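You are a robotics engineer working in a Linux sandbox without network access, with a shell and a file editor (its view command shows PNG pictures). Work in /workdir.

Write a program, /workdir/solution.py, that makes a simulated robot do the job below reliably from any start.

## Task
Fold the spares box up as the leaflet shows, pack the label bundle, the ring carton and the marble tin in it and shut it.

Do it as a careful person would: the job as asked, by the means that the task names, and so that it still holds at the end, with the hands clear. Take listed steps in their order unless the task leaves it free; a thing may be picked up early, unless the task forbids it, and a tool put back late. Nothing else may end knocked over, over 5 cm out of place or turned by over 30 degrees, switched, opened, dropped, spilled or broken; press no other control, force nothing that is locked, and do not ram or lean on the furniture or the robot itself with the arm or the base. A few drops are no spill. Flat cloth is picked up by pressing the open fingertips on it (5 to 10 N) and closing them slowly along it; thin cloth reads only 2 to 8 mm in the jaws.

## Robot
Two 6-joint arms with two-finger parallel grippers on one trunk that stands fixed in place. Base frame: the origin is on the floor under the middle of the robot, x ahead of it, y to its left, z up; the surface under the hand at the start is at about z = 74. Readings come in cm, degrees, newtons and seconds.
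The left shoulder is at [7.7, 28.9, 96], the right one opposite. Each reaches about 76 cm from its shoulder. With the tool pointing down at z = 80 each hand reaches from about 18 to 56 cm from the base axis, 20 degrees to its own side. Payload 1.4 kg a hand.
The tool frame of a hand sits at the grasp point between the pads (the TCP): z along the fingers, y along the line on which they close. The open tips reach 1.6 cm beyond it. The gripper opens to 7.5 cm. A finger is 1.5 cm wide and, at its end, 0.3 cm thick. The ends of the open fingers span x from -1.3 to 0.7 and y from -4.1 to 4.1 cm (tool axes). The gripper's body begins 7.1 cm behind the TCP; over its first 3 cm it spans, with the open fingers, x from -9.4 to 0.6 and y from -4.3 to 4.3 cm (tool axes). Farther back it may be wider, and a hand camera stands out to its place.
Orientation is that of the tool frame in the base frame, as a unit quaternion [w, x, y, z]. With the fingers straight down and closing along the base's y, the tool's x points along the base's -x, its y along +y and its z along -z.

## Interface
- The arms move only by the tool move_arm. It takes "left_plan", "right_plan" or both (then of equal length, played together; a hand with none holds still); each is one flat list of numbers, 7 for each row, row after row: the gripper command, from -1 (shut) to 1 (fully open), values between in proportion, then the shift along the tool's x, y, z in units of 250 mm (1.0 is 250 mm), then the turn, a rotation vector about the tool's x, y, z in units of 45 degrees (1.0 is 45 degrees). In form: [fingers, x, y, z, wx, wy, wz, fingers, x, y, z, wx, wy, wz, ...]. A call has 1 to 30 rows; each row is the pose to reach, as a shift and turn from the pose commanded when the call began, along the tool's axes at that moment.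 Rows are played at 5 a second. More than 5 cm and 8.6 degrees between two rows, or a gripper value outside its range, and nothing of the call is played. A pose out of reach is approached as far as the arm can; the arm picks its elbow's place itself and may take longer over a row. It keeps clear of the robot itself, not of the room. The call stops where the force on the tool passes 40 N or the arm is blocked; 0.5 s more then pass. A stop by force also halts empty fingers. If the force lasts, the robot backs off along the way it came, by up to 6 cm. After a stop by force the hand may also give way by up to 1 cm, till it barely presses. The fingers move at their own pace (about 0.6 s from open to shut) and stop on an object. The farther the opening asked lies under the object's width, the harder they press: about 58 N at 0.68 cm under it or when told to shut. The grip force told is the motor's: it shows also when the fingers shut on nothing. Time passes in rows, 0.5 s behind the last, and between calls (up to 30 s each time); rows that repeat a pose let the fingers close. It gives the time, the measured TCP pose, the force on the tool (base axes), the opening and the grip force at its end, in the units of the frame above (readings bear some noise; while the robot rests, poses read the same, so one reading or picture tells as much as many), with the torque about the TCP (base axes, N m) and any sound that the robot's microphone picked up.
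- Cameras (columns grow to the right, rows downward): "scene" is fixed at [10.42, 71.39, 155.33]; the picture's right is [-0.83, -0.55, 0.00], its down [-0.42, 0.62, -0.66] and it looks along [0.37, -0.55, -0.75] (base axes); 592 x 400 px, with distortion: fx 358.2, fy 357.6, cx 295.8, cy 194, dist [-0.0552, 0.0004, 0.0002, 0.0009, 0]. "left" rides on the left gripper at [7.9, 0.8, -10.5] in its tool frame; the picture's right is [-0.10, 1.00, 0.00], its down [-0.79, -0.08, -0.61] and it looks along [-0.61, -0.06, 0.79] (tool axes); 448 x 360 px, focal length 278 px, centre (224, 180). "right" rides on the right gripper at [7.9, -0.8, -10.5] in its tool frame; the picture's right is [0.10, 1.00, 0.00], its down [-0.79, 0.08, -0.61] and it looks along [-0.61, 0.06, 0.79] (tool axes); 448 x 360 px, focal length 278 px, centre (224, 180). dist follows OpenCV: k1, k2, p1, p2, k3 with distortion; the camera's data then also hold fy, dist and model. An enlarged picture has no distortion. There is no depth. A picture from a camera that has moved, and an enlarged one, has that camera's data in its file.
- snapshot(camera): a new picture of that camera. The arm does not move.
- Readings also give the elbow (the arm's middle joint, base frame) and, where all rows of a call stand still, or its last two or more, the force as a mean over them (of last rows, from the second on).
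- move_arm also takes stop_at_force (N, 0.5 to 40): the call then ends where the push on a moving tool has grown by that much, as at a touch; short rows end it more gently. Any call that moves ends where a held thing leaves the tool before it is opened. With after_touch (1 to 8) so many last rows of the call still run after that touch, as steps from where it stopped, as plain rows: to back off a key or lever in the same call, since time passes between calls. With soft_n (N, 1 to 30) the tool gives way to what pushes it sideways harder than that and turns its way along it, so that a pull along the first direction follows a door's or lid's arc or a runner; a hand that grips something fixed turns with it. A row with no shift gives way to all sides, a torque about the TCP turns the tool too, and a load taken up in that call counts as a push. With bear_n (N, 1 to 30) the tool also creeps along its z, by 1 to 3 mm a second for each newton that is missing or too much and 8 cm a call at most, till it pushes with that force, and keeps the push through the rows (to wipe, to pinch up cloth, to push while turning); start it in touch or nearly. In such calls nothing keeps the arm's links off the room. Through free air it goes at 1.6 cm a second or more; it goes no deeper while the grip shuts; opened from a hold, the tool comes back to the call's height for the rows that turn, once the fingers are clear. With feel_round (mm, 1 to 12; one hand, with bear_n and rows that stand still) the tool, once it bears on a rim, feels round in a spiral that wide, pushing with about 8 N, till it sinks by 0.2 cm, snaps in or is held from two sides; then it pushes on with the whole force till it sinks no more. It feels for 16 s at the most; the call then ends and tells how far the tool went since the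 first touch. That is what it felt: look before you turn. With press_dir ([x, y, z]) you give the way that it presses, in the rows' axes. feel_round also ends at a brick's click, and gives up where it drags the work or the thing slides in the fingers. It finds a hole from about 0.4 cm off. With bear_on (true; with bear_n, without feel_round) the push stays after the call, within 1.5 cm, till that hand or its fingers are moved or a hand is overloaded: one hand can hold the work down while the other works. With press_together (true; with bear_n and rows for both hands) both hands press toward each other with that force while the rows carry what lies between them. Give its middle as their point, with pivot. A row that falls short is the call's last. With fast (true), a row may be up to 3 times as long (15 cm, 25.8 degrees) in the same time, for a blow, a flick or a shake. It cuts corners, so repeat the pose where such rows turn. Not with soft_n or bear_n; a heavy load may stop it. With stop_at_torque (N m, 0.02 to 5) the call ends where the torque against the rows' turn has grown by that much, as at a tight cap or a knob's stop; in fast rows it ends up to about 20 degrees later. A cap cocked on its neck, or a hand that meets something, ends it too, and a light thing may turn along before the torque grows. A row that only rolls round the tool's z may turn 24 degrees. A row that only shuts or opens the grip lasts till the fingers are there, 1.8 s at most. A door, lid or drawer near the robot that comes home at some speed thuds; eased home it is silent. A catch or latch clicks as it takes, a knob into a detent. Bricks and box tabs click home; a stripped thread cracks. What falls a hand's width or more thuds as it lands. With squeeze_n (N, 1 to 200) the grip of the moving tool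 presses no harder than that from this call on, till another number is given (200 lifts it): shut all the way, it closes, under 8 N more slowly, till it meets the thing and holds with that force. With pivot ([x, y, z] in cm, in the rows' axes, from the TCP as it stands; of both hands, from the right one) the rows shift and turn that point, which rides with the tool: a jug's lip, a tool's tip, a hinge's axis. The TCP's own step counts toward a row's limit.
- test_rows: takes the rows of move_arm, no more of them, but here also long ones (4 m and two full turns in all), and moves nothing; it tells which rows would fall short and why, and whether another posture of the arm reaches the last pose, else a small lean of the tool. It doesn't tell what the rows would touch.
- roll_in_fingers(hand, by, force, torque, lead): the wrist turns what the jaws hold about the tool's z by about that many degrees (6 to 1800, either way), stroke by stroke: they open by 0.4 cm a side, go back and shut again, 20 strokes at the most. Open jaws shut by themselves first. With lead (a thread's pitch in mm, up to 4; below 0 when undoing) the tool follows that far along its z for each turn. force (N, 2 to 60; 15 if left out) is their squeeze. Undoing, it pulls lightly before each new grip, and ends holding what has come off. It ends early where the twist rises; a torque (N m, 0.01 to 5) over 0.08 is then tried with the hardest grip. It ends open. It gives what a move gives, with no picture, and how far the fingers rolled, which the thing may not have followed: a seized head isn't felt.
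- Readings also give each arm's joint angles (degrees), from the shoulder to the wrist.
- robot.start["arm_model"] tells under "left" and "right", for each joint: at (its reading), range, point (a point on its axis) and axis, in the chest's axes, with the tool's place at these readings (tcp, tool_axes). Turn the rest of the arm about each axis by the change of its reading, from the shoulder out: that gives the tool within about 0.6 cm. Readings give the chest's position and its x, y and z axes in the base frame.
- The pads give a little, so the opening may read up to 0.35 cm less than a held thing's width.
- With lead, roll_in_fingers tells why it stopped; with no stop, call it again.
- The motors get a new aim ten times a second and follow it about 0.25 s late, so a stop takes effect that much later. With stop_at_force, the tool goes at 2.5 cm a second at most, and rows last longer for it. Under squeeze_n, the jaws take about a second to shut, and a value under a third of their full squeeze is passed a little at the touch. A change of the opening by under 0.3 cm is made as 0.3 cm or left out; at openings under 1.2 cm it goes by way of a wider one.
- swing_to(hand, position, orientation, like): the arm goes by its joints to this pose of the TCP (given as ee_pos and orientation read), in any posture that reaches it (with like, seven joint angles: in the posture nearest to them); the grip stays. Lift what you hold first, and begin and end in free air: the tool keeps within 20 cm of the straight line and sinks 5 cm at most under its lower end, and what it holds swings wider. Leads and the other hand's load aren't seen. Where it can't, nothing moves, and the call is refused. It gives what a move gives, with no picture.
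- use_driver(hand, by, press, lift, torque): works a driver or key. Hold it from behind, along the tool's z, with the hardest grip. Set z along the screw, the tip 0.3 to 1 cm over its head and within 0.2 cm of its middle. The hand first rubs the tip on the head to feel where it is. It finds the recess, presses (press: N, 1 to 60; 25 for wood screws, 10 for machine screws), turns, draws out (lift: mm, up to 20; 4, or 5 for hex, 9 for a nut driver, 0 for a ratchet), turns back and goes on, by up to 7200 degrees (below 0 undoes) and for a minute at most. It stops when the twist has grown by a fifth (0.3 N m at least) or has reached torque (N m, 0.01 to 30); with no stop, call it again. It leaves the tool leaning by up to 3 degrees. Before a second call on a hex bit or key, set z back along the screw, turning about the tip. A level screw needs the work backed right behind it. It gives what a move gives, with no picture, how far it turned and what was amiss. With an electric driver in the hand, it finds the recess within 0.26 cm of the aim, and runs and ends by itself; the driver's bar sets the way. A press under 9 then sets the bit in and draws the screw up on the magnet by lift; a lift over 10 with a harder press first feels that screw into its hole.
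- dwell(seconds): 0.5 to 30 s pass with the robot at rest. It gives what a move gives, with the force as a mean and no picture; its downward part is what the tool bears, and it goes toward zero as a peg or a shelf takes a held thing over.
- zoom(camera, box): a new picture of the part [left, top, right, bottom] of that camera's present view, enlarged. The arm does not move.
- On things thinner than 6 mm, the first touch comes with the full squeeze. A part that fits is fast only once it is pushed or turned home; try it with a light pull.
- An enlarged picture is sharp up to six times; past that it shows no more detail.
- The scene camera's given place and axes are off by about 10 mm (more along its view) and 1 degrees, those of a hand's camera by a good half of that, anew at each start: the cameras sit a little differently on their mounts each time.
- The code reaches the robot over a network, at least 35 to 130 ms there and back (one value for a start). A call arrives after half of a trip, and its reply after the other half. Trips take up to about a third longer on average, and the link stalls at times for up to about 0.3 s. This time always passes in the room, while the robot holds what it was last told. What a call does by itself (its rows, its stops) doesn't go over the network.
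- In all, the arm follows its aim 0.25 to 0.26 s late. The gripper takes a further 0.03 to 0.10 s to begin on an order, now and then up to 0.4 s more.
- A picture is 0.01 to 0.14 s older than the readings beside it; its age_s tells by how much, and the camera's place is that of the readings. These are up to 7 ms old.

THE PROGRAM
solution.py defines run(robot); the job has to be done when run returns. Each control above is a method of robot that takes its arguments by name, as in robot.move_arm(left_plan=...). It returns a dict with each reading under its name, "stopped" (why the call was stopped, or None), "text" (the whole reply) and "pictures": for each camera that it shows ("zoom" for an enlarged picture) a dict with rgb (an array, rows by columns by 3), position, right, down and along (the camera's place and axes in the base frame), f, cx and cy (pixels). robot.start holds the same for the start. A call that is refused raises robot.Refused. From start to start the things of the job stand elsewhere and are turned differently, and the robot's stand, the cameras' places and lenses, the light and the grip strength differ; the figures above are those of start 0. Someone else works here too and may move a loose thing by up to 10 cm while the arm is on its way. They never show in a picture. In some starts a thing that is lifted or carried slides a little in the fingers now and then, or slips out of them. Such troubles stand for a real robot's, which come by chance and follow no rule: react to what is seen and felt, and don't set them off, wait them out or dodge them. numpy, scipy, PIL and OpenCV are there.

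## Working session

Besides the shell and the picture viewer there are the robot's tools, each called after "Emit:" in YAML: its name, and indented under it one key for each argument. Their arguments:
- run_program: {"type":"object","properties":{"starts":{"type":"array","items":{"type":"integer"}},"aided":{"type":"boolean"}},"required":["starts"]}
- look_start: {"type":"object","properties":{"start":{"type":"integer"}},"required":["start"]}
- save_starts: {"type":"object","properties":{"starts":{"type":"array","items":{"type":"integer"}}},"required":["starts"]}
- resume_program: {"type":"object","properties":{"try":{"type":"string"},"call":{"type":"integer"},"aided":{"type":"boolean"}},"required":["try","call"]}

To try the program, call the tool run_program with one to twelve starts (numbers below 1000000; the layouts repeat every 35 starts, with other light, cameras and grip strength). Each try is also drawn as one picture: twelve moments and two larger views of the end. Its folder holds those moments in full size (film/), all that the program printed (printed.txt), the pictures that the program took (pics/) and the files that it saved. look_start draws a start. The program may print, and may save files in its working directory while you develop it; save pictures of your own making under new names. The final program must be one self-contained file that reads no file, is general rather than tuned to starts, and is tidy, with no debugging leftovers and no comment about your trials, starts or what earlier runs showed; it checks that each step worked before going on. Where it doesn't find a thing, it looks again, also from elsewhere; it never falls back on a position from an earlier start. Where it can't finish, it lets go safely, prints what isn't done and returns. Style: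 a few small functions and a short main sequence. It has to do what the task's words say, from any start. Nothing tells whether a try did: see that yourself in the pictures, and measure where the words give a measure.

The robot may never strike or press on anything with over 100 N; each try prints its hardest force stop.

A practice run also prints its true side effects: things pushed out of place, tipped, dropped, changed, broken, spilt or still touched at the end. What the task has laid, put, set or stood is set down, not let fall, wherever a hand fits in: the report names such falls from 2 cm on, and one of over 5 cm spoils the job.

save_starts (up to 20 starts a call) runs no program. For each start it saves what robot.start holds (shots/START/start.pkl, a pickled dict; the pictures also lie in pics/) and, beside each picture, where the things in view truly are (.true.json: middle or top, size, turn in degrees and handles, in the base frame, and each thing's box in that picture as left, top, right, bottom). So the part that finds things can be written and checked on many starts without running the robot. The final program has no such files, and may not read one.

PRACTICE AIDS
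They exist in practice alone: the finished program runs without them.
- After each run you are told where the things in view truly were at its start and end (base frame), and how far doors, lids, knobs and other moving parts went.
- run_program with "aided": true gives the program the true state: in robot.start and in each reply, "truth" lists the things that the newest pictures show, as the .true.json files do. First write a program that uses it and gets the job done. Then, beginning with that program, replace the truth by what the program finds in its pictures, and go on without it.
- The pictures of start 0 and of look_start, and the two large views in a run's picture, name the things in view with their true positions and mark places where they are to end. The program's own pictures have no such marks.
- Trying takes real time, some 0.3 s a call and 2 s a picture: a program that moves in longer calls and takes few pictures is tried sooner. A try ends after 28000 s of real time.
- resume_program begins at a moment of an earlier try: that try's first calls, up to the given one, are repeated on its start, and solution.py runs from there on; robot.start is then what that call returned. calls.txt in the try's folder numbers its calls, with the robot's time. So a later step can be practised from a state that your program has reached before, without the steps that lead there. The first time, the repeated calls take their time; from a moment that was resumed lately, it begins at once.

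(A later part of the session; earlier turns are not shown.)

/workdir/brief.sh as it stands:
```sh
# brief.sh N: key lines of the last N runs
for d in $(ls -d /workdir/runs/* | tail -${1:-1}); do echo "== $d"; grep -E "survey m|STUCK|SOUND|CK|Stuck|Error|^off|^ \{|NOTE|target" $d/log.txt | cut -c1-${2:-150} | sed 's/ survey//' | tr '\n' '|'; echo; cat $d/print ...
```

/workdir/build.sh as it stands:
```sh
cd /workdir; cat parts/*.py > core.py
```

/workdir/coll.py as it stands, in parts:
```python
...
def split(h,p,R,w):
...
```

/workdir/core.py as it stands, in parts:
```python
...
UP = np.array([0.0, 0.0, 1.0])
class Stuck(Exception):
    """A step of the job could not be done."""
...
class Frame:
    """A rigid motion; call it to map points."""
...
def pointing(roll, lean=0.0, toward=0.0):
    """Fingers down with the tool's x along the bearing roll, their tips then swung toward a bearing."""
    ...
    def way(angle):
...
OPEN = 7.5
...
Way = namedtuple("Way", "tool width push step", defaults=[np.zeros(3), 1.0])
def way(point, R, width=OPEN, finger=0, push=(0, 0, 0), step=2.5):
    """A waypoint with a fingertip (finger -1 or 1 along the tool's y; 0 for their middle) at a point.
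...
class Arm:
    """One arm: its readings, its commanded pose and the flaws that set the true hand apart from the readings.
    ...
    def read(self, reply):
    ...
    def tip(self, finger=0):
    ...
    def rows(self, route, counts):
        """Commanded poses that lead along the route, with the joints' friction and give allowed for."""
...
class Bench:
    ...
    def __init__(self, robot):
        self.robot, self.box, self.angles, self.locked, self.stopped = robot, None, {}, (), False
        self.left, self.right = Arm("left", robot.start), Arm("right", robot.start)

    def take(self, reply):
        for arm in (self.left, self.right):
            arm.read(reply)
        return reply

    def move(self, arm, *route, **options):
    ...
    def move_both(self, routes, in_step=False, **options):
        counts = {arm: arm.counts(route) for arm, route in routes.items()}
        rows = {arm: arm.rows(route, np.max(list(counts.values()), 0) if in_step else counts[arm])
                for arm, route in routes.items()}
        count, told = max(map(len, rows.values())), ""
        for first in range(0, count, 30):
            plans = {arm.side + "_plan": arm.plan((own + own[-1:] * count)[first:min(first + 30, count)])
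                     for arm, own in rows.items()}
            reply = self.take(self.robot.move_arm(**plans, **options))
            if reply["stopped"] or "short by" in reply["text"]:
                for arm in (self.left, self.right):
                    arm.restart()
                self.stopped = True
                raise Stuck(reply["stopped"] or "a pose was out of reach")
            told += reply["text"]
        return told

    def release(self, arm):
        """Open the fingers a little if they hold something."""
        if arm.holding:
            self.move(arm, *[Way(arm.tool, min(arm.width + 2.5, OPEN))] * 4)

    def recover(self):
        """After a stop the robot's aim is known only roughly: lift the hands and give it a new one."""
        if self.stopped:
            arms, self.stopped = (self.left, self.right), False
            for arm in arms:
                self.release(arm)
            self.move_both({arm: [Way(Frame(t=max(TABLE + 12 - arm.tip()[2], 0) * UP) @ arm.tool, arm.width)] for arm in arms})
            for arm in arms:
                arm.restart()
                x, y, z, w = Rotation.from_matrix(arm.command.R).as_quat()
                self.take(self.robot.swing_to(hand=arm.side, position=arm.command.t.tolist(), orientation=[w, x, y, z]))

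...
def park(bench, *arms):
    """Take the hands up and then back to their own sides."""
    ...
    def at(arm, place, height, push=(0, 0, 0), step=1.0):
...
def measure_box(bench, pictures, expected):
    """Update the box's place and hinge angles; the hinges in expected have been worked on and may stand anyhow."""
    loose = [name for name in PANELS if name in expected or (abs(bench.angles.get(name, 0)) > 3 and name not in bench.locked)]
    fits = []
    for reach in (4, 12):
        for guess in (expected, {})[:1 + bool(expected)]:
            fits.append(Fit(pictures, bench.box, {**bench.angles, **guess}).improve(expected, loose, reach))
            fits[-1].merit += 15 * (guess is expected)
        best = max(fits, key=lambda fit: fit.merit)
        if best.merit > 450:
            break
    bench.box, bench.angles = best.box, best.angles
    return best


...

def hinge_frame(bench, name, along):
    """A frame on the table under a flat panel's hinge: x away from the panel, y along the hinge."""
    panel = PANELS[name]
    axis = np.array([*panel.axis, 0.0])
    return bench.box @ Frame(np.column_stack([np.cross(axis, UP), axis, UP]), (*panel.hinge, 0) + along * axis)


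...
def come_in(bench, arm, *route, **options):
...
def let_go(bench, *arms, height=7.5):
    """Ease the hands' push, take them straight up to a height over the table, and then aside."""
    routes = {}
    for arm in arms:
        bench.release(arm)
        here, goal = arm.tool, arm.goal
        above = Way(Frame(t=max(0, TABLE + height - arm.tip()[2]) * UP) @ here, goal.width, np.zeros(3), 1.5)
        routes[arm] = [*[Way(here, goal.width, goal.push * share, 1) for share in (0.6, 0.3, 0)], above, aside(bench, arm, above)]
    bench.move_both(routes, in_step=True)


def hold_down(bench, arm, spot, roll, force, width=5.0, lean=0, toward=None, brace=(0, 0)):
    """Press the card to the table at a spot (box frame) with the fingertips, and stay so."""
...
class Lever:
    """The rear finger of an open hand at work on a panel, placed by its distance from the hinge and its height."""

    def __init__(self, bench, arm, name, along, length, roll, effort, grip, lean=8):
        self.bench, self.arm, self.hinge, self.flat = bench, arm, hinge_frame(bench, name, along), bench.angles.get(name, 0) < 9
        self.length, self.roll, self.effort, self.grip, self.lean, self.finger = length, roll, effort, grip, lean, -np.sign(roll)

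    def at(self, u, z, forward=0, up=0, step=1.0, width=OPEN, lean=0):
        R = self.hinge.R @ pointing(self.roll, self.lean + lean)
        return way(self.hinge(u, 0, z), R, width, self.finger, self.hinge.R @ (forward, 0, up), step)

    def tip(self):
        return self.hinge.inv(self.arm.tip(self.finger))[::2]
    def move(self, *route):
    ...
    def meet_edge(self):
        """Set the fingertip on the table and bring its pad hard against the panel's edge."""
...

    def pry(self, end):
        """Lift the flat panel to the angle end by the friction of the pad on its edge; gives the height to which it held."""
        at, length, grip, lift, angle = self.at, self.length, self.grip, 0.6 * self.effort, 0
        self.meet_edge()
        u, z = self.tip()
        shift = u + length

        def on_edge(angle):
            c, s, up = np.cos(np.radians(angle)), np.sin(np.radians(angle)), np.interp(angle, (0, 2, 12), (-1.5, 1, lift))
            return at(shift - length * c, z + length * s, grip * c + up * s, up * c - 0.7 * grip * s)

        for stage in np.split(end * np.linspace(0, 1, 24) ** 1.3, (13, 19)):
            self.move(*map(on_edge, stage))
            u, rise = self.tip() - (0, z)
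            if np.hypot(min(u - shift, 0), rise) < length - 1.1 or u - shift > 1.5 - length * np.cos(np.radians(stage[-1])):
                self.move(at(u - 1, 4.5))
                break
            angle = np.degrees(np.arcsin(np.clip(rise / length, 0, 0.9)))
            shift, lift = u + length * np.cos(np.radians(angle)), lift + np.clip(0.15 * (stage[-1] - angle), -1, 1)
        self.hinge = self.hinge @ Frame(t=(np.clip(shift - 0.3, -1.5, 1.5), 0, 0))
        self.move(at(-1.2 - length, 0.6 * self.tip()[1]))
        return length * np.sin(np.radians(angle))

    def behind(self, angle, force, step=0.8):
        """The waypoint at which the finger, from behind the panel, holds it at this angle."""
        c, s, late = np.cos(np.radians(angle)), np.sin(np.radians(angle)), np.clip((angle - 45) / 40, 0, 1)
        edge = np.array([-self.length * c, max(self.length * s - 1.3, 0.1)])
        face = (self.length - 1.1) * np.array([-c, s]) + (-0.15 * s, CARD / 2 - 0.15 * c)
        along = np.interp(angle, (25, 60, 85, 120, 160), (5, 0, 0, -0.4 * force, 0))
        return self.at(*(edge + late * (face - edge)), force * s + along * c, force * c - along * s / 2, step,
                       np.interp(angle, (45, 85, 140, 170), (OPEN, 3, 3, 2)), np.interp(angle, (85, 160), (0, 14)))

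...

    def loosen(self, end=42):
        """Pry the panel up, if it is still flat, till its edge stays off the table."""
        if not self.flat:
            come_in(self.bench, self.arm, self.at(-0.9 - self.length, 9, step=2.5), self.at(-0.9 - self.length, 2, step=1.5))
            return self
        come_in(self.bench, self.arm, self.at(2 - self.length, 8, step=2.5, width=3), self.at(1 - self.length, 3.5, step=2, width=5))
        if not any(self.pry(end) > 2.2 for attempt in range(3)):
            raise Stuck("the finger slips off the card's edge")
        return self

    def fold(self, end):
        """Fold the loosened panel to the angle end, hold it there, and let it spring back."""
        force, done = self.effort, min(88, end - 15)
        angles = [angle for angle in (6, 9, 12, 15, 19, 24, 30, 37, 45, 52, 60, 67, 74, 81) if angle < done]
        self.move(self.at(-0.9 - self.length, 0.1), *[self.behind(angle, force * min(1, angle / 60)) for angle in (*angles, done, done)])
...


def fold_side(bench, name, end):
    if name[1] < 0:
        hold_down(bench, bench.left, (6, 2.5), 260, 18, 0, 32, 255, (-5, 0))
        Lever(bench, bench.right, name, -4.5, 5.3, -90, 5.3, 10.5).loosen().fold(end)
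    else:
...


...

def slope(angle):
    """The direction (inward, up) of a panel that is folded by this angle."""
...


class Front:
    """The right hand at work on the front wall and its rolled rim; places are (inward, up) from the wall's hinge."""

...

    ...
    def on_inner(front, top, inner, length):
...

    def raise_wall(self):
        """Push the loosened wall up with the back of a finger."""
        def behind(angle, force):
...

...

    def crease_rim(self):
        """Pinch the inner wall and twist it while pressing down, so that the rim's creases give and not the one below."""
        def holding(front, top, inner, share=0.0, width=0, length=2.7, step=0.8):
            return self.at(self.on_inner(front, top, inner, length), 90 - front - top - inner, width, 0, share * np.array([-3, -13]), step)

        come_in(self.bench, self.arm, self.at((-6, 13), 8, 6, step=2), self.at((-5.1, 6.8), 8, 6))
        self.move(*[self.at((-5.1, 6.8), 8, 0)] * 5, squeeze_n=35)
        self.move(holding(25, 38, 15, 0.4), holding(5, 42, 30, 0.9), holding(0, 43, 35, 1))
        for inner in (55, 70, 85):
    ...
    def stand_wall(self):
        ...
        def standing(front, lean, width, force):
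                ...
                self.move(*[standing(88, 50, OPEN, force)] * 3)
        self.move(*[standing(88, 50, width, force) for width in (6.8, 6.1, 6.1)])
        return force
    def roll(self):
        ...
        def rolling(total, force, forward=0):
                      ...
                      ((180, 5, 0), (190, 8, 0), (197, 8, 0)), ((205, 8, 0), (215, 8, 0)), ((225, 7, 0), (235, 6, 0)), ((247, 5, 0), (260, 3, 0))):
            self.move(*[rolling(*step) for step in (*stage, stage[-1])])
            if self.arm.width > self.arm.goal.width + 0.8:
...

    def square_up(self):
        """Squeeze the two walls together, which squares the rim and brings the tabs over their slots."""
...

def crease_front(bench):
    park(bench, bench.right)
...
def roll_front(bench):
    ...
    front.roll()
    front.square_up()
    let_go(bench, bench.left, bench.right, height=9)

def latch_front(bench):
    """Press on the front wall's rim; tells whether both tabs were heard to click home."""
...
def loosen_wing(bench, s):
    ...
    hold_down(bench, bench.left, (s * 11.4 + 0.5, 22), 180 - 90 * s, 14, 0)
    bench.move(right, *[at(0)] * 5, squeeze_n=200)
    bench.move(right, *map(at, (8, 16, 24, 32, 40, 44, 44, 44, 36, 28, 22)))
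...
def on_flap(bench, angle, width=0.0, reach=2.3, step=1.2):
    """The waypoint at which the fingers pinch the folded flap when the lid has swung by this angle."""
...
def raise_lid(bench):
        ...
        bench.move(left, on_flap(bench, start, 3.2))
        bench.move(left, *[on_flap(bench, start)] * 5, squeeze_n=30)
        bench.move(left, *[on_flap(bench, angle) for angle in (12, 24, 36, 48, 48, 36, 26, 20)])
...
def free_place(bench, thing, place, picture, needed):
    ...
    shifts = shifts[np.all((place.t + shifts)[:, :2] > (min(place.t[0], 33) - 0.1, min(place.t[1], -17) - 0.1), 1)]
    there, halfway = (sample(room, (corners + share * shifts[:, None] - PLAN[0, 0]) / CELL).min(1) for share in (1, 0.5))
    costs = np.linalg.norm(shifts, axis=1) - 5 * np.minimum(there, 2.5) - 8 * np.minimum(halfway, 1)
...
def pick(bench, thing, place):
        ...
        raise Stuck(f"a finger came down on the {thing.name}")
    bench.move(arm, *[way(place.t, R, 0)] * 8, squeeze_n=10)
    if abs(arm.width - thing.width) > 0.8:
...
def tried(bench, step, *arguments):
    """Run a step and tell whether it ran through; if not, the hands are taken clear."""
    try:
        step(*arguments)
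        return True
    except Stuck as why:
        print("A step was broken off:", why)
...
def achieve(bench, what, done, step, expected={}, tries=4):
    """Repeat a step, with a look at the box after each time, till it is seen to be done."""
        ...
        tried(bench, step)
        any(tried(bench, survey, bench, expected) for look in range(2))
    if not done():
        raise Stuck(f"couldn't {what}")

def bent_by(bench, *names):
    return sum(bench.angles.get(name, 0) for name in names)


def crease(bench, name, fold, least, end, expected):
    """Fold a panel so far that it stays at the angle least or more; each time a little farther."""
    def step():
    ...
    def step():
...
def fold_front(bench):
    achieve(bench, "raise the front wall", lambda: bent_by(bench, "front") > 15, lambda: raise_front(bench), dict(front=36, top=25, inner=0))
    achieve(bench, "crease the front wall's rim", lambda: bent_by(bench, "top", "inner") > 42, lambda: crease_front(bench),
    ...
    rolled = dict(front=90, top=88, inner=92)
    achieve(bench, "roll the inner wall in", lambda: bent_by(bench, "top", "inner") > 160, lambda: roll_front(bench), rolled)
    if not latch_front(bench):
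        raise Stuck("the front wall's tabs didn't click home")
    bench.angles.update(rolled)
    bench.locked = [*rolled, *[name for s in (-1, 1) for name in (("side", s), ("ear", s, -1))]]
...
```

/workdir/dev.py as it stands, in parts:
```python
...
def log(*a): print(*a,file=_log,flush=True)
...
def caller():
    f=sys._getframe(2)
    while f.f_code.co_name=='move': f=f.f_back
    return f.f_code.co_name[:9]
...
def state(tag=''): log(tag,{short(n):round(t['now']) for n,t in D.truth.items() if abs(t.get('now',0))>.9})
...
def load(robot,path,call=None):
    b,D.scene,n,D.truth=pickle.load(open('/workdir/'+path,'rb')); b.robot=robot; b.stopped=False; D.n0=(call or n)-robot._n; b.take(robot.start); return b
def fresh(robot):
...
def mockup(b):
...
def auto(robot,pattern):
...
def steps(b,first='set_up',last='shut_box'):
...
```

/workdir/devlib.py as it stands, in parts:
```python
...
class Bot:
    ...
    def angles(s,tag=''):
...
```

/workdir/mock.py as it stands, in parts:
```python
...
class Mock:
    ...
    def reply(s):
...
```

```bash
cd /workdir; cat > ed.py <<'E'
def sub(f,a,b):
    f='/workdir/parts/'+f+'.py'; s=open(f).read(); assert s.count(a)==1,(f,s.count(a),a); open(f,'w').write(s.replace(a,b))
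def between(f,a,z,b):
    f='/workdir/parts/'+f+'.py'; s=open(f).read(); i=s.index(a); j=s.index(z,i+1) if z else len(s); open(f,'w').write(s[:i]+b+s[j:])
E
python3 - <<'E'
from ed import *
sub('3_ctl','self.robot, self.box, self.angles, self.locked, self.stopped = robot, None, {}, (), False','self.robot, self.box, self.angles, self.locked, self.clicks, self.stopped = robot, None, {}, (), 0, False')
sub('3_ctl','''            arm.read(reply)
        return reply''','''            arm.read(reply)
        self.clicks += reply["text"].count("click")
        return reply''')
sub('3_ctl','count, told = max(map(len, rows.values())), ""','count = max(map(len, rows.values()))')
between('3_ctl','            told += reply["text"]','    def recover','''
    def work(self, routes):
        """Move the hands in step with card between their fingers; if the card gives way and so ends the call, go on."""
        goals = {arm: [routes.get(arm, [arm.goal])[-1]] * 3 for arm in (self.left, self.right)}
        for attempt in (routes, goals, goals):
            try:
                return self.move_both(attempt, in_step=True)
            except Stuck as why:
                if "held thing" not in str(why):
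                    raise
        raise Stuck("the card keeps leaving the fingers")

    def release(self, arm, by=2.5):
        self.move(arm, *[Way(arm.tool, min(arm.width + by, OPEN))] * 4)

''')
sub('3_ctl','''                self.release(arm)
''','''                if 0.12 < arm.width < OPEN - 0.3:
                    self.release(arm, 4)
''')
sub('5_fold','''        bench.release(arm)
''','''        if arm.holding:
            bench.release(arm)
''')
sub('5_fold','''    def fold(self, end):
        """Fold the loosened panel to the angle end, hold it there, and let it spring back."""
        force, done = self.effort, min(88, end - 15)
''','''    def fold(self, end, shift=0):
        """Fold the loosened panel to the angle end, from a place shifted along it; hold it there, and let it spring back."""
        self.hinge = self.hinge @ Frame(t=(0, shift, 0))
        force, done = self.effort, min(88, end - 15)
''')
sub('5_fold','''        hold_down(bench, bench.left, (6, 2.5), 260, 18, 0, 32, 255, (-5, 0))
        Lever(bench, bench.right, name, -4.5, 5.3, -90, 5.3, 10.5).loosen().fold(end)''','''        hold_down(bench, bench.left, (7, 1.8), 260, 18, 0, 42, 256, (-6, 0))
        Lever(bench, bench.right, name, -1.6, 5.3, -90, 5.3, 10.5).loosen().fold(end, -3)''')
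between('5_fold','    def raise_wall(self):','    def crease_rim','''    def holding(self, front, top, inner, share=0.0, width=0, length=2.7, step=0.8):
        """The waypoint at which the fingers pinch the inner wall, with the three creases at these angles."""
        return self.at(self.on_inner(front, top, inner, length), 90 - front - top - inner, width, 0, share * np.array([-3, -13]), step)

    def raise_wall(self):
        """Scoop the loosened inner wall up with the outer finger, pinch it and lift the front wall by it."""
        holding = self.holding
        self.move(self.at((-13, 5), 40, OPEN, -1, step=2), *[self.at((-12.6, 0.6), 40, OPEN, -1)] * 2,
                  self.at((-9.5, 0.7), 40, OPEN, -1), self.at((-7.4, 2.1), 40, OPEN, -1))
        self.move(*[holding(0, 50, 0, length=2.2, step=0.6)] * 4, squeeze_n=35)
        if not self.arm.holding:
            raise Stuck("the inner wall isn't in the fingers")
        self.move(*[holding(front, top, 0, length=2.2) for front, top in ((20, 38), (40, 26), (60, 15), (76, 8), (76, 8), (55, 16), (36, 24))])
        self.move(*[holding(36, 24, 0, 0, 4, 2.2)] * 3, holding(36, 24, 0, 0, 4, 7, 1.5))

''')
between('5_fold','        def holding(front, top, inner, share=0.0','        come_in(self.bench, self.arm, self.at((-6, 13)','        holding = self.holding\n')
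sub('5_fold','''        self.move(*[standing(88, 50, width, force) for width in (6.8, 6.1, 6.1)])''','''        self.move(*[standing(88, 50, width, force) for width in (6.8, 6.1, 6.1)], squeeze_n=200)''')
sub('5_fold','''            self.move(*[rolling(*step) for step in (*stage, stage[-1])])''','''            self.bench.work({self.arm: [rolling(*step) for step in (*stage, stage[-1])]})''')
between('5_fold','    def square_up(self):','def crease_front','''    def seat_tabs(self):
        """Squeeze the two walls together at their feet, which brings the tabs over their slots, and ease off so that they sink in."""
        self.bench.work({self.arm: [self.at((1.1, 0.2), 0, 2.9, push=(0, -3))] * 3})
        for lean, squeeze in ((0, 200), (-3, 30), (-3, 14)):
            self.move(*[self.at((0.35, 0.6), lean, 0)] * 6, squeeze_n=squeeze)
        self.move(*[self.at((0.35, 0.8), 0, 4)] * 4, self.at((0.35, 8), 0, 4), squeeze_n=200)


def hold_floor(bench):
    hold_down(bench, bench.left, (-2.5, 1.5), 230, 16, 0, 25, 285, (0, -3))


def raise_front(bench):
    hold_floor(bench)
    front = Front(bench, bench.right)
    if bench.angles.get("top", 0) + bench.angles.get("inner", 0) < 14:
        Lever(bench, bench.right, "top", 2, 5.87, 90, 5, 10.5).loosen(66)
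    else:
        come_in(bench, bench.right, front.at((-13, 9), 40, OPEN, -1, step=2.5))
    front.raise_wall()
    let_go(bench, bench.left, bench.right, height=11)


''')
sub('5_fold','front.square_up()','front.seat_tabs()')
between('5_fold','def latch_front','','''def press_rim(bench):
    """Press the front wall's rim down, so that the tabs go right home."""
    rim, R = bench.box(0, -7.4, 5.7), bench.box.R @ pointing(90)
    park(bench, bench.right)
    come_in(bench, bench.left, way(rim + 3 * UP, R, 5), way(rim + 0.8 * UP, R, 5, step=0.7))
    bench.move(bench.left, *[way(rim, R, 5, push=-force * UP) for force in np.repeat((5, 10, 16, 22, 28), 3)])
    let_go(bench, bench.left, height=10)


''')
between('8_job','    achieve(bench, "roll the inner wall in"','    bench.angles.update(rolled)','''    achieve(bench, "roll the inner wall in till its tabs click", lambda: bench.clicks >= 2, lambda: roll_front(bench), rolled, 5)
    tried(bench, press_rim, bench)
''')
sub('8_job','''        step(*arguments)
        return True''','''        step(*arguments)
        bench.recover()
        return True''')
sub('7_pack','''    there, halfway =''','''    shifts = shifts[np.linalg.norm(shifts, axis=1) > 2.9]
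    there, halfway =''')
sub('4z_survey','''    bench.box, bench.angles = best.box, best.angles
''','''    if best.merit < 250:
        raise Stuck("the box isn't made out in the pictures")
    bench.box, bench.angles = best.box, best.angles
''')
E
sed -i 's/b.robot=robot; b.stopped=False;/b.robot=robot; b.stopped=False; b.clicks=getattr(b,"clicks",0); b.locked=getattr(b,"locked",());/' dev.py
sed -i "s/while f.f_code.co_name=='move'/while f.f_code.co_name in ('move','work')/" dev.py
sh build.sh; cat > solution.py <<'E'
import sys; sys.path.insert(0,'/workdir')
from dev import *
@guard
def run(robot):
    b=fresh(robot); mockup(b); Arm.holding=property(lambda s:s.goal.width==0,lambda s,v:None)
    Lever.pry=lambda s,e:(s.meet_edge(),s.move(s.at(-0.4*s.length,0.9*s.length,6,-3)),s.move(s.at(-1.2-s.length,3)),3)[-1]
    log('side'); fold_side(b,('side',-1),159); log('front'); raise_front(b); crease_front(b); roll_front(b); press_rim(b)
E
FF=1 GAP=2 python3 mock.py 17; GAP=2 python3 mock.py 17; cut -c1-60 tmp/log.txt | awk '{printf "%s %s; ",$1,$2}'
```

```text
start 17 calls 64
call 2 table left -0.7 26 body
call 16 table left -0.8 0 body
call 17 table left -0.8 0 body
start 17 calls 64
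side ; 2 come_in; 3 come_in; 4 meet_edge; 5 meet_edge; 6 meet_edge; 7 <lambda>; 8 <lambda>; 9 fold; 10 fold; 11 fold; 12 fold; 13 fold; wait ; 15 fold; 16 release; 17 let_go; front ; 18 come_in; 19 come_in; 20 meet_edge; 21 meet_edge; 22 meet_edge; 23 <lambda>; 24 <lambda>; 25 raise_wal; 26 raise_wal; 28 raise_wal; 29 raise_wal; 30 release; 31 let_go; 33 come_in; 34 crease_ri; 35 crease_ri; 36 crease_ri; 37 crease_ri; 38 crease_ri; 39 crease_ri; 40 crease_ri; 41 let_go; 42 come_in; 43 come_in; 44 stand_wal; 45 stand_wal; 46 roll; 47 roll; 48 roll; 49 roll; 50 roll; 51 roll; 52 roll; 53 seat_tabs; 54 seat_tabs; 55 seat_tabs; 56 seat_tabs; 57 seat_tabs; 58 release; 59 let_go; 62 come_in; 63 press_rim; 64 let_go; 
```

```bash
cd /workdir; python3 - <<'E'
from ed import *
sub('5_fold','''        hold_down(bench, bench.left, (7, 1.8), 260, 18, 0, 42, 256, (-6, 0))
        Lever(bench, bench.right, name, -1.6, 5.3, -90, 5.3, 10.5).loosen().fold(end, -3)''','''        hold_down(bench, bench.left, (7, 2), 260, 18, 0, 33, 255, (-6, -1))
        Lever(bench, bench.right, name, -2.2, 5.3, -90, 5.3, 10.5, 0.2).loosen().fold(end, -2.5)''')
sub('5_fold','effort, grip, lean=8):','effort, grip, skew=0):')
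sub('5_fold','self.grip, self.lean, self.finger = length, roll, effort, grip, lean,','self.grip, self.skew, self.finger = length, roll, effort, grip, skew,')
sub('5_fold','pointing(self.roll, self.lean + lean)','pointing(self.roll, 8 + lean)')
sub('5_fold','self.hinge.R @ (forward, 0, up), step)\n\n    def tip','self.hinge.R @ (forward, self.skew * forward, up), step)\n\n    def tip')
E
grep -n "Lever(" parts/*.py; sh build.sh; FF=1 GAP=2 python3 mock.py 17; GAP=2 python3 mock.py 17
cat > solution.py <<'E'
import sys; sys.path.insert(0,'/workdir')
from dev import *
@guard
def run(robot):
    b=fresh(robot); steps(b); park(b,b.left,b.right); state()
E
cp solution.py full.py
```

```text
parts/5_fold.py:139:        Lever(bench, bench.right, name, -2.2, 5.3, -90, 5.3, 10.5, 0.2).loosen().fold(end, -2.5)
parts/5_fold.py:142:        Lever(bench, bench.left, name, -3, 5.3, 90, 5.3, 10.5).loosen().fold(end)
parts/5_fold.py:297:        Lever(bench, bench.right, "top", 2, 5.87, 90, 5, 10.5).loosen(66)
parts/6_lid.py:26:    lever = Lever(bench, bench.left, name, along, 4.45, *working)
call 7 hands 1.6 6 fore wrist
call 8 hands 1.7 0 fore wrist
start 17 calls 64
call 2 table left 0.9 26 body
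call 16 table left 0.8 3 body
call 17 table left 0.8 2 body
start 17 calls 64
```

```bash
cd /workdir; sed -i 's/260, 18, 0, 33, 255, (-6, -1))/260, 18, 0, 32, 255, (-6, -1))/' parts/5_fold.py; sh build.sh; cat > res.sh <<'E'
# res.sh PATTERN FIRST [LAST]
cat > /workdir/solution.py <<X
import sys; sys.path.insert(0,'/workdir')
from dev import *
@guard
def run(robot):
    b=auto(robot,'$1'); steps(b,'$2','${3:-shut_box}'); park(b,b.left,b.right); state()
X
E
sh res.sh '114_*/ck_fold_ears.pkl' fold_front
```

```text
(no output)
```

Emit:
resume_program:
  try: "114_start17"
  call: 163
  aided: true

```text
start 17: the program ran to its end; ended at 646 s after 98 calls; force stops 0; side effects: sp box on the floor; picture: runs/115_start17/film.png
truly, at the start (base frame, cm): spares box middle [37.7, 15.2, 74.1], turned -9.0 degrees; label bundle middle [38.2, -11.5, 74.9], turned -142.0 degrees; spares box inside top [37.8, 15.3, 74.3], turned -9.0 degrees; ring carton middle [27.7, -28.0, 75.0], turned -120.0 degrees; marble tin middle [27.5, -10.7, 75.0], turned -42.0 degrees; spares box back wall middle [39.4, 25.6, 74.1], turned to 0.0 degrees (shut 90.0, open 0.0); spares box left side middle [25.1, 17.2, 74.1], turned to 0.0 degrees (shut 90.0, open 0.0); spares box front wall middle [36.1, 4.7, 74.1], turned to -0.0 degrees (shut 90.0, open 0.0); spares box left back ear middle [26.7, 27.5, 74.1], turned to 0.0 degrees (shut 90.0, open 0.0); spares box wall top middle [35.6, 1.8, 74.1], turned to -0.0 degrees (shut 90.0, open 0.0); spares box right side middle [50.4, 13.2, 74.1], turned to 0.0 degrees (shut 90.0, open 0.0); spares box left front ear middle [23.4, 6.8, 74.1], turned to -0.0 degrees (shut 90.0, open 0.0); spares box inner wall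 middle [35.1, -1.1, 74.1], turned to 0.0 degrees (shut 90.0, open 0.0); spares box right back ear middle [52.0, 23.6, 74.1], turned to 0.0 degrees (shut 90.0, open 0.0); spares box right front ear middle [48.7, 2.8, 74.1], turned to -0.0 degrees (shut 90.0, open 0.0); spares box lid middle [40.9, 35.6, 74.1], turned to 0.0 degrees (shut 90.0, open 0.0)
truly, at the end (base frame, cm): spares box middle [10.7, 55.0, 0.2], turned 36.0 degrees; label bundle middle [38.2, -11.5, 74.9], turned -142.0 degrees; ring carton middle [27.7, -28.0, 75.0], turned -120.0 degrees; marble tin middle [27.5, -10.7, 75.0], turned -42.0 degrees; filling nozzle middle [33.4, 53.0, 76.5], turned -90.0 degrees; filling nozzle middle [40.9, 53.0, 76.5], turned -90.0 degrees; star knob middle [57.4, 53.0, 76.3], turned -90.0 degrees; check valve middle [34.4, 61.5, 75.6], turned -90.0 degrees; check valve middle [40.4, 61.5, 75.6], turned -90.0 degrees; valve rack middle [40.4, 61.5, 74.8], turned -90.0 degrees; leaflet middle [71.1, -2.7, 87.3], turned -78.0 degrees; spindle gear middle [38.9, -38.5, 77.5], turned -90.0 degrees; spindle gear middle [47.4, -38.5, 77.5], turned -90.0 degrees
truly, parts that move: spares box back wall turns from 90 (shut) to 0 (open) degrees: 0 at the start, -0.1 to 4.2 on the way, 3.7 at the end; spares box left side turns from 90 (shut) to 0 (open) degrees: 0 at the start, 0 to 148 on the way, 81.5 at the end; spares box front wall turns from 90 (shut) to 0 (open) degrees: -0 at the start, -0 to 9.3 on the way, 0.1 at the end; spares box left back ear turns from 90 (shut) to 0 (open) degrees: 0 at the start, -31.9 to 162 on the way, 88.2 at the end; spares box wall top turns from 90 (shut) to 0 (open) degrees: -0 at the start, -0 to 41.8 on the way, 20.7 at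 the end; spares box right side turns from 90 (shut) to 0 (open) degrees: 0 at the start, 0 to 143.3 on the way, 81.9 at the end; spares box left front ear turns from 90 (shut) to 0 (open) degrees: -0 at the start, -31.9 to 151.4 on the way, 83.3 at the end; spares box inner wall turns from 90 (shut) to 0 (open) degrees: 0 at the start, 0 to 14.5 on the way, 0.8 at the end
A step was broken off: the inner wall isn't in the fingers
A step was broken off: the inner wall isn't in the fingers
A step was broken off: the box isn't made out in the pictures
A step was broken off: the box isn't made out in the pictures
A step was broken off: the finger slips off the card's edge
A step was broken off: the box isn't made out in the pictures
A step was broken off: the box isn't made out in the pictures
A step was broken off: the finger slips off the card's edge
A step was broken off: the box isn't made out in the pictures
A step was broken off: the box isn't made out in the pictures
```

Emit:
resume_program:
  try: "114_start1"
  call: 194
  aided: true

```text
start 1: the program ran to its end; ended at 585 s after 66 calls; force stops 0; side effects: none; picture: runs/116_start1/film.png
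truly, at the start (base frame, cm): spares box middle [31.5, 5.2, 74.1], turned 32.0 degrees; label bundle middle [40.5, -20.3, 74.9], turned 73.0 degrees; spares box inside top [31.4, 5.3, 74.3], turned 32.0 degrees; ring carton middle [61.9, -9.5, 75.0], turned 106.0 degrees; marble tin middle [31.5, -22.4, 75.0], turned 92.0 degrees; spindle gear middle [33.9, -33.5, 77.5], turned -90.0 degrees; spares box inner wall middle [40.4, -8.7, 74.1], turned to -0.0 degrees (shut 90.0, open 0.0); spares box left front ear middle [26.4, -10.5, 74.1], turned to -0.0 degrees (shut 90.0, open 0.0); spares box back wall middle [25.9, 14.1, 74.1], turned to -0.0 degrees (shut 90.0, open 0.0); spares box wall top middle [38.8, -6.3, 74.1], turned to -0.0 degrees (shut 90.0, open 0.0); spindle gear middle [42.4, -33.5, 77.5], turned -90.0 degrees; spares box left side middle [20.7, -1.7, 74.1], turned to 0.0 degrees (shut 90.0, open 0.0); spares box front wall middle [37.2, -3.7, 74.1], turned to -0.0 degrees (shut 90.0, open 0.0); spares box lid middle [20.5, 22.6, 74.1], turned to -0.0 degrees (shut 90.0, open 0.0); spares box right side middle [42.4, 12.1, 74.1], turned to 0.0 degrees (shut 90.0, open 0.0); spares box right back ear middle [36.7, 20.9, 74.1], turned to 0.0 degrees (shut 90.0, open 0.0)
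truly, at the end (base frame, cm): spares box middle [39.5, 15.0, 74.2], turned 1.0 degrees; label bundle middle [40.5, -20.3, 74.9], turned 73.0 degrees; spares box inside top [39.5, 15.2, 74.3], turned 1.0 degrees; ring carton middle [56.3, -11.7, 75.0], turned 104.0 degrees; marble tin middle [31.5, -22.4, 75.0], turned 92.0 degrees; spares box left front ear middle [32.0, 6.8, 77.2], turned to 80.3 degrees (shut 90.0, open 0.0); spares box wall top middle [39.8, 1.4, 74.2], turned to -0.1 degrees (shut 90.0, open 0.0); spares box inner wall middle [39.9, -1.5, 74.2], turned to 0.0 degrees (shut 90.0, open 0.0); spares box lid middle [39.0, 35.6, 74.2], turned to -0.0 degrees (shut 90.0, open 0.0); spares box right front ear middle [47.2, 7.4, 77.1], turned to 85.4 degrees (shut 90.0, open 0.0); spares box front wall middle [39.7, 4.4, 74.2], turned to 0.0 degrees (shut 90.0, open 0.0); spares box back wall middle [39.2, 25.6, 74.2], turned to 0.0 degrees (shut 90.0, open 0.0); spares box left back ear middle [31.6, 22.3, 77.2], turned to 91.7 degrees (shut 90.0, open 0.0); spares box right back ear middle [46.8, 22.6, 77.1], turned to 92.1 degrees (shut 90.0, open 0.0); spares box left lid wing middle [27.2, 35.7, 74.2], turned to 0.1 degrees (shut 90.0, open 0.0); spares box lid flap middle [38.7, 45.2, 74.2], turned to 0.0 degrees (shut 90.0, open 0.0)
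truly, parts that move: spares box inner wall turns from 90 (shut) to 0 (open) degrees: -0 at the start, -0.8 to 13.6 on the way, 0 at the end; spares box left front ear turns from 90 (shut) to 0 (open) degrees: -0 at the start, -29.4 to 146.7 on the way, 80.3 at the end; spares box back wall turns from 90 (shut) to 0 (open) degrees: -0 at the start, -0 to -0 on the way, 0 at the end; spares box wall top turns from 90 (shut) to 0 (open) degrees: -0 at the start, -0.8 to 14.5 on the way, -0.1 at the end; spares box left side turns from 90 (shut) to 0 (open) degrees: 0 at the start, 0 to 147.3 on the way, 81.2 at the end; spares box front wall turns from 90 (shut) to 0 (open) degrees: -0 at the start, -0 to 10.9 on the way, 0 at the end; spares box lid turns from 90 (shut) to 0 (open) degrees: -0 at the start, -0 to -0 on the way, -0 at the end; spares box right side turns from 90 (shut) to 0 (open) degrees: 0 at the start, 0 to 147.1 on the way, 83.9 at the end
A step was broken off: the inner wall isn't in the fingers
A step was broken off: the inner wall isn't in the fingers
A step was broken off: the inner wall isn't in the fingers
A step was broken off: the inner wall isn't in the fingers
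```

```bash
cd /workdir; ./brief.sh 2; for d in $(ls -d runs/* | tail -2); do stat -c '%w %y' $d/log.txt; done
```

```text
== /workdir/runs/115_start17
NOTE broken off|179 m638 38.2,14.9,2.0 s-=82(+2) front=0(+1) e-+=90(+1) top=1(-1) s+=82(+3) e--=84(-2) inner=0(-0) e++=93(+4) e+-=87(-0)|NOTE broken off|NOTE broken off|SOUND heard: thud, thud, thud|NOTE broken off|NOTE broken off|NOTE broken off|NOTE broken off|NOTE broken off|NOTE broken off|NOTE broken off|run:5 steps:156 fold_front:1539 achieve:1474 Stuck("couldn't raise the front wall")|
A step was broken off: the inner wall isn't in the fingers
A step was broken off: the inner wall isn't in the fingers
A step was broken off: the box isn't made out in the pictures
A step was broken off: the box isn't made out in the pictures
A step was broken off: the finger slips off the card's edge
A step was broken off: the box isn't made out in the pictures
A step was broken off: the box isn't made out in the pictures
A step was broken off: the finger slips off the card's edge
A step was broken off: the box isn't made out in the pictures
A step was broken off: the box isn't made out in the pictures
== /workdir/runs/116_start1
NOTE broken off|211 m638 37.8,15.1,2.3 inner=-1(+1) e--=80(+3) top=-1(-4) s-=81(+4) front=1(+2) s+=84(-1) e++=92(-8) e+-=86(+2) e-+=92(-3)|NOTE broken off|228 m699 37.8,14.9,2.3 inner=-1(+1) top=-1(-4) front=1(+2)|NOTE broken off|244 m693 38.0,14.9,2.3 inner=0(-0) top=0(-5) front=0(+3)|NOTE broken off|260 m692 38.0,14.9,2.3 inner=0(+0) top=-0(-5) front=0(+3)|run:5 steps:156 fold_front:1539 achieve:1474 Stuck("couldn't raise the front wall")|
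A step was broken off: the inner wall isn't in the fingers
A step was broken off: the inner wall isn't in the fingers
A step was broken off: the inner wall isn't in the fingers
A step was broken off: the inner wall isn't in the fingers
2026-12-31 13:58:36.281251480 +0000 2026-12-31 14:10:48.905278257 +0000
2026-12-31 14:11:20.601279415 +0000 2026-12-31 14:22:12.037303225 +0000
```

```bash
cd /workdir; cut -c1-135 runs/115_start17/log.txt | head -40; echo; cut -c1-135 runs/116_start1/log.txt | head -28
```

```text
loaded 114_start17/ck_fold_ears.pkl 2.20
165 come_in l -3.7,1.7,0.2 e-1.2,0.2,-0.1 F-4,8,24 w0.0 [38.1,15.4 2] 
166 come_in r -2.4,-15.6,3.7 e-0.4,0.0,-0.2 F1,-1,1 w5.0 
167 meet_edge r -2.5,-16.8,0.2 e-0.5,-0.3,-0.4 F-1,1,8 w7.5 
168 meet_edge r -2.4,-15.2,0.5 e-0.4,1.1,0.2 F-3,-6,4 w7.5 
169 meet_edge r -2.5,-15.0,0.3 e-0.5,0.2,0.4 F-4,-11,6 w7.5 
170 pry r -2.4,-14.4,3.1 e-0.4,-0.2,0.1 F-0,-11,0 w7.5 iw=8 wt=9 fw=6
171 pry r -2.4,-13.9,4.2 e-0.4,-0.7,-0.4 F-0,-11,3 w7.5 iw=12 wt=13 fw=9
172 pry r -2.5,-13.6,4.4 e-0.5,-1.6,-1.2 F-3,-12,2 w7.5 iw=14 wt=15
173 pry r -2.5,-16.9,2.7 e-0.5,0.2,-0.2 F4,3,-1 w7.5 iw=0 wt=1 fw=0
174 raise_wal r -2.1,-12.5,4.3 e-0.1,-0.1,-0.2 F0,-1,-2 w7.5 [38.2,15.4 2] 
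175 raise_wal r -2.2,-15.1,2.1 e-0.2,-0.0,-0.3 F1,0,1 w1.1 
176 let_go l -2.8,13.8,11.8 e0.2,0.2,-0.2 F2,0,0 w0.0 r -2.3,-15.8,11.9 e-0.1,0.1,-0.1 F3,2,0 w0.0 
NOTE broken off
179 survey m638 38.2,14.9,2.0 s-=82(+2) front=0(+1) e-+=90(+1) top=1(-1) s+=82(+3) e--=84(-2) inner=0(-0) e++=93(+4) e+-=87(-0)
181 come_in l -3.2,1.7,0.2 e-0.7,0.2,-0.1 F-1,5,23 w0.0 
182 come_in r -2.7,-15.5,3.6 e-0.7,0.1,-0.2 F-0,0,1 w5.0 [38.2,15.3 2] 
183 meet_edge r -2.7,-16.7,0.2 e-0.7,-0.2,-0.3 F-2,-1,7 w7.5 
184 meet_edge r -2.5,-15.2,0.4 e-0.5,1.0,0.2 F-5,-7,4 w7.5 
185 meet_edge r -2.5,-15.0,0.3 e-0.5,0.2,0.3 F-1,-11,5 w7.5 
186 pry r -2.5,-14.5,3.0 e-0.5,-0.2,-0.1 F1,-10,-0 w7.5 iw=8 wt=10 fw=5
187 pry r -2.5,-13.9,4.3 e-0.5,-0.6,-0.4 F-2,-12,2 w7.5 iw=13 wt=16 fw=9
188 pry r -2.5,-12.8,4.8 e-0.5,-0.8,-0.8 F-3,-10,4 w7.5 iw=14 wt=37 fw=3
189 pry r -2.2,-16.4,3.1 e-0.2,0.2,-0.1 F4,2,-2 w7.5 iw=1 wt=18 fw=0
190 raise_wal r -2.1,-13.2,3.7 e-0.1,-0.7,-0.8 F-0,-2,-2 w7.5 iw=4 wt=26 fw=6
191 raise_wal r -2.4,-15.4,1.8 e-0.4,-0.3,-0.5 F0,1,2 w1.0 wt=27 fw=7
192 let_go l -2.4,13.6,11.7 e0.1,0.1,-0.3 F2,2,-2 w0.0 r -2.4,-15.6,11.9 e-0.1,0.4,-0.1 F3,3,-1 w0.2 [37.8,14.1 2 T16] wt=25 fw=5 bw=4 
NOTE broken off
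  pic [30.7,10.3 74 T37] iw=12 wt=42 fw=9 rbe=92
196 release r 0.5,-11.1,17.8 e-0.1,0.4,0.1 F1,1,-1 w2.8 [27.6,12.2 78 T40] iw=1 wt=22 fw=1 lbe=88
197 let_go l -0.3,18.0,17.0 e-0.2,0.0,-0.1 F-1,-0,-0 w0.0 r 0.0,-16.6,18.0 e-0.3,-0.1,0.2 F2,2,1 w2.8 [27.4,12.3 78 T40] 
NOTE broken off
  pic [26.1,13.7 78 T39] 
  pic [25.8,13.9 78 T39] 
SOUND heard: thud, thud, thud
201 let_go l 0.2,17.9,17.1 e0.0,-0.1,-0.0 F1,0,0 w0.0 r -0.4,-17.3,16.8 e-0.3,-0.6,0.0 F3,1,2 w0.0 [10.7,55.0 36] 
NOTE broken off
203 come_in l -3.5,1.6,-0.1 e-1.0,0.1,-0.3 F-0,4,19 w0.0 
204 come_in r -2.4,-15.6,3.6 e-0.4,0.0,-0.3 F0,-1,1 w5.0 
205 meet_edge r -2.5,-16.7,0.2 e-0.5,-0.2,-0.3 F-2,1,8 w7.5 

loaded 114_start1/ck_fold_ears.pkl 0.59
196 come_in l -3.2,1.7,0.1 e-0.7,0.2,-0.2 F-1,6,23 w0.0 [39.4,15.2 2] 
197 come_in r -2.4,-15.7,3.7 e-0.4,-0.1,-0.1 F1,-0,1 w5.0 
198 meet_edge r -2.5,-16.7,0.1 e-0.5,-0.2,-0.4 F-0,1,8 w7.5 
199 meet_edge r -2.5,-15.1,0.4 e-0.5,1.1,0.2 F-3,-5,4 w7.5 
200 meet_edge r -2.5,-14.9,0.3 e-0.5,0.2,0.4 F-2,-10,5 w7.5 
201 pry r -2.5,-14.4,2.8 e-0.5,-0.3,-0.3 F-0,-10,-0 w7.5 iw=7 wt=8 fw=5
202 pry r -2.5,-13.8,4.3 e-0.5,-0.7,-0.4 F-3,-12,2 w7.5 iw=13 wt=13 fw=9
203 pry r -2.7,-8.3,5.2 e-0.7,3.7,-0.4 F-4,-4,-0 w7.5 fw=1 wt=-1 iw=-1
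204 pry r -2.1,-9.3,5.0 e-0.1,-0.1,-0.1 F-5,-4,0 w7.5 
205 pry r -2.3,-17.0,3.0 e-0.3,-0.0,-0.2 F4,2,-2 w7.5 
206 raise_wal r -2.1,-12.5,4.4 e-0.1,-0.1,-0.2 F-0,1,-3 w7.5 
207 raise_wal r -2.1,-15.0,2.3 e-0.1,0.1,-0.0 F-0,-1,1 w1.1 
208 let_go l -2.6,13.9,11.8 e-0.2,0.3,-0.2 F3,1,-0 w0.0 r -2.0,-15.7,11.9 e0.1,0.2,-0.1 F3,2,-1 w0.0 
NOTE broken off
211 survey m638 37.8,15.1,2.3 inner=-1(+1) e--=80(+3) top=-1(-4) s-=81(+4) front=1(+2) s+=84(-1) e++=92(-8) e+-=86(+2) e-+=92(-3)
213 come_in l -3.4,1.8,0.1 e-0.9,0.3,-0.2 F-1,5,23 w0.0 
214 come_in r -2.4,-15.8,3.5 e-0.4,-0.1,-0.4 F1,-1,1 w5.0 
215 meet_edge r -2.5,-16.8,0.1 e-0.5,-0.3,-0.4 F0,1,7 w7.5 
216 meet_edge r -2.3,-14.9,0.5 e-0.3,1.4,0.3 F-4,-5,4 w7.5 [39.4,15.1 2] 
217 meet_edge r -2.4,-14.7,0.3 e-0.4,0.2,0.4 F-3,-12,5 w7.5 
218 pry r -2.3,-14.2,3.0 e-0.3,-0.2,-0.1 F1,-10,-0 w7.5 iw=7 wt=8 fw=6
219 pry r -2.4,-13.5,4.4 e-0.4,-0.6,-0.2 F-2,-12,2 w7.5 iw=13 wt=14 fw=10
220 pry r -2.5,-8.3,5.0 e-0.5,3.6,-0.6 F-5,-3,0 w7.5 fw=1 wt=-1 iw=-1
221 pry r -1.9,-9.3,4.8 e0.1,-0.1,-0.2 F-4,-4,1 w7.5 
222 pry r -2.2,-16.9,2.8 e-0.2,-0.1,-0.3 F4,2,-1 w7.5 
223 raise_wal r -2.1,-12.4,4.2 e-0.1,-0.0,-0.3 F-0,0,-2 w7.5 
224 raise_wal r -2.2,-15.2,2.2 e-0.2,-0.1,-0.1 F1,1,1 w1.0 
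```

```bash
cd /workdir; python3 - <<'E'
from ed import *
sub('3_ctl','''    def release(self, arm, by=2.5):''','''    def grip(self, arm, squeeze):
        """Shut the fingers with this force, and wait till they have met something or each other."""
        for attempt in range(4):
            self.move(arm, *[arm.goal._replace(width=0)] * 6, squeeze_n=squeeze)
            if arm.holding or arm.width < 0.12:
                break

    def release(self, arm, by=2.5):''')
sub('5_fold','''        if arm.holding:
            bench.release(arm)''','''        if arm.goal.width < min(arm.width - 0.1, 1):
            bench.release(arm)''')
between('5_fold','    def pry(self, end):','    def behind(self, angle, force, step=0.8):','''    def pry(self, *stages):
        """Lift the flat panel by the friction of the pad on its edge, through stages of angles; gives the height to which it held."""
        at, length, grip, lift, angle = self.at, self.length, self.grip, 0.6 * self.effort, 0
        self.meet_edge()
        u, z = self.tip()
        shift = u + length

        def on_edge(angle):
            c, s, up = np.cos(np.radians(angle)), np.sin(np.radians(angle)), np.interp(angle, (0, 2, 12), (-1.5, 1, lift))
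            return at(shift - length * c, z + length * s, grip * c + up * s, up * c - 0.7 * grip * s)

        for stage in stages:
            self.move(*map(on_edge, stage))
            u, rise = self.tip() - (0, z)
            if np.hypot(min(u - shift, 0), rise) < length - 1.1 or u - shift > 1.5 - length * np.cos(np.radians(stage[-1])):
                self.move(at(u - 1, 4.5))
                self.withdraw()
                break
            angle = np.degrees(np.arcsin(np.clip(rise / length, 0, 0.9)))
            shift, lift = u + length * np.cos(np.radians(angle)), lift + np.clip(0.15 * (stage[-1] - angle), -1, 1)
        self.hinge = self.hinge @ Frame(t=(np.clip(shift - 0.3, -1.5, 1.5), 0, 0))
        return length * np.sin(np.radians(angle))

    def withdraw(self):
        self.move(self.at(-1.2 - self.length, 0.6 * self.tip()[1]))

    def lift_edge(self, *stages):
        come_in(self.bench, self.arm, self.at(2 - self.length, 8, step=2.5, width=3), self.at(1 - self.length, 3.5, step=2, width=5))
        if not any(self.pry(*stages) > 2.1 for attempt in range(3)):
            raise Stuck("the finger slips off the card's edge")

    def scoop(self, end):
        """Raise a long panel of several strips by its first crease: get the finger under it, and push from near that crease."""
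        at, u = self.at, -self.length
        if self.flat:
            self.lift_edge(15 * EASING[::2])
            u, z = self.tip()
            self.move(at(u + 0.3, z - 0.2, 8, 0, lean=10), at(u + 0.8, z - 0.4, 6, 1, lean=21), at(u + 2, z - 0.5, 4, 2, lean=32))
        else:
            come_in(self.bench, self.arm, at(u - 2, 9, step=2.5, lean=32), *[at(u - 1.5, 0.6, step=1.5, lean=32)] * 2, at(u + 2, 0.8, lean=32))
        self.move(*[at(*7.2 * slope(angle), *3.5 * slope(angle + 90), 0.8, lean=32) for angle in (*np.linspace(20, end, 8), end)])
        self.move(*[at(*7.2 * slope(angle), lean=32) for angle in (70, 55, 40)], at(-10, 6, lean=32, step=2))

''')
between('5_fold','    def loosen(self, end=42):','    def fold(self, end','''    def loosen(self):
        """Pry the panel up, if it is still flat, till its edge stays off the table."""
        if self.flat:
            self.lift_edge(*np.split(42 * EASING, (13, 19)))
            self.withdraw()
        else:
            come_in(self.bench, self.arm, self.at(-0.9 - self.length, 9, step=2.5), self.at(-0.9 - self.length, 2, step=1.5))
        return self

''')
between('5_fold','def slope(angle):','class Front','')
sub('5_fold','''def hinge_frame(bench''','''EASING = np.linspace(0, 1, 25) ** 1.3


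def slope(angle):
    """The direction (inward, up) of a panel that is folded by this angle."""
    return np.array([-np.cos(np.radians(angle)), np.sin(np.radians(angle))])


def hinge_frame(bench''')
between('5_fold','    def holding(self, front','    def crease_rim','')
between('5_fold','        holding = self.holding','        self.move(holding(25, 38','''        def holding(front, top, inner, share=0.0, width=0, length=2.7, step=0.8):
            return self.at(self.on_inner(front, top, inner, length), 90 - front - top - inner, width, 0, share * np.array([-3, -13]), step)

        come_in(self.bench, self.arm, holding(33, 47, 2, 0, OPEN, 9, 2), holding(33, 47, 2, 0, OPEN))
        self.bench.grip(self.arm, 35)
''')
between('5_fold','    front = Front(bench, bench.right)\n    if bench','    let_go(bench, bench.left, bench.right, height=11)','''    lever = Lever(bench, bench.right, "front", 2, 11.2, 90, 3.4, 11)
    lever.flat = bent_by(bench, "front", "front", "top", "inner") < 16
    lever.scoop(86)
''')
between('8_job','def bent_by','def crease(','')
sub('5_fold','def hinge_frame(bench','''def bent_by(bench, *names):
    return sum(bench.angles.get(name, 0) for name in names)


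def hinge_frame(bench''')
sub('8_job','''        any(tried(bench, survey, bench, expected) for look in range(2))
''','''        if not any(tried(bench, survey, bench, expected) for look in range(2)):
            raise Stuck("the box was lost from sight")
''')
sub('8_job','dict(front=36, top=25, inner=0)','dict(front=42, top=5, inner=0)')
sub('8_job','bent_by(bench, "front") > 15','bent_by(bench, "front") > 25')
sub('6_lid','bench.move(right, *[at(0)] * 5, squeeze_n=200)','bench.grip(right, 200)')
sub('6_lid','bench.move(left, *[on_flap(bench, start)] * 5, squeeze_n=30)','bench.grip(left, 30)')
sub('7_pack','bench.move(arm, *[way(place.t, R, 0)] * 8, squeeze_n=10)','bench.move(arm, way(place.t, R, width))\n    bench.grip(arm, 10)')
E
sh build.sh; cat > solution.py <<'E'
import sys; sys.path.insert(0,'/workdir')
from dev import *
@guard
def run(robot):
    b=fresh(robot); mockup(b); Arm.holding=property(lambda s:s.goal.width==0,lambda s,v:None)
    Lever.meet_edge=lambda s:s.move(s.at(-s.length,0,5))
    log('front'); raise_front(b); b.angles['top']=30; raise_front(b); crease_front(b)
E
FF=1 GAP=2 python3 mock.py 17; GAP=2 python3 mock.py 17; cut -c1-60 tmp/log.txt | awk '{printf "%s %s; ",$1,$2}'; sh res.sh '114_*/ck_fold_ears.pkl' fold_front
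```

```text
start 17 calls 24
start 17 calls 24
front ; 2 come_in; 3 come_in; 4 <lambda>; 5 pry; 6 scoop; 7 scoop; 8 scoop; 9 let_go; 10 come_in; 11 come_in; 12 scoop; 13 scoop; 14 let_go; 16 come_in; 17 grip; 18 crease_ri; 19 crease_ri; 20 crease_ri; 21 crease_ri; 22 crease_ri; 23 crease_ri; 24 let_go; 
```

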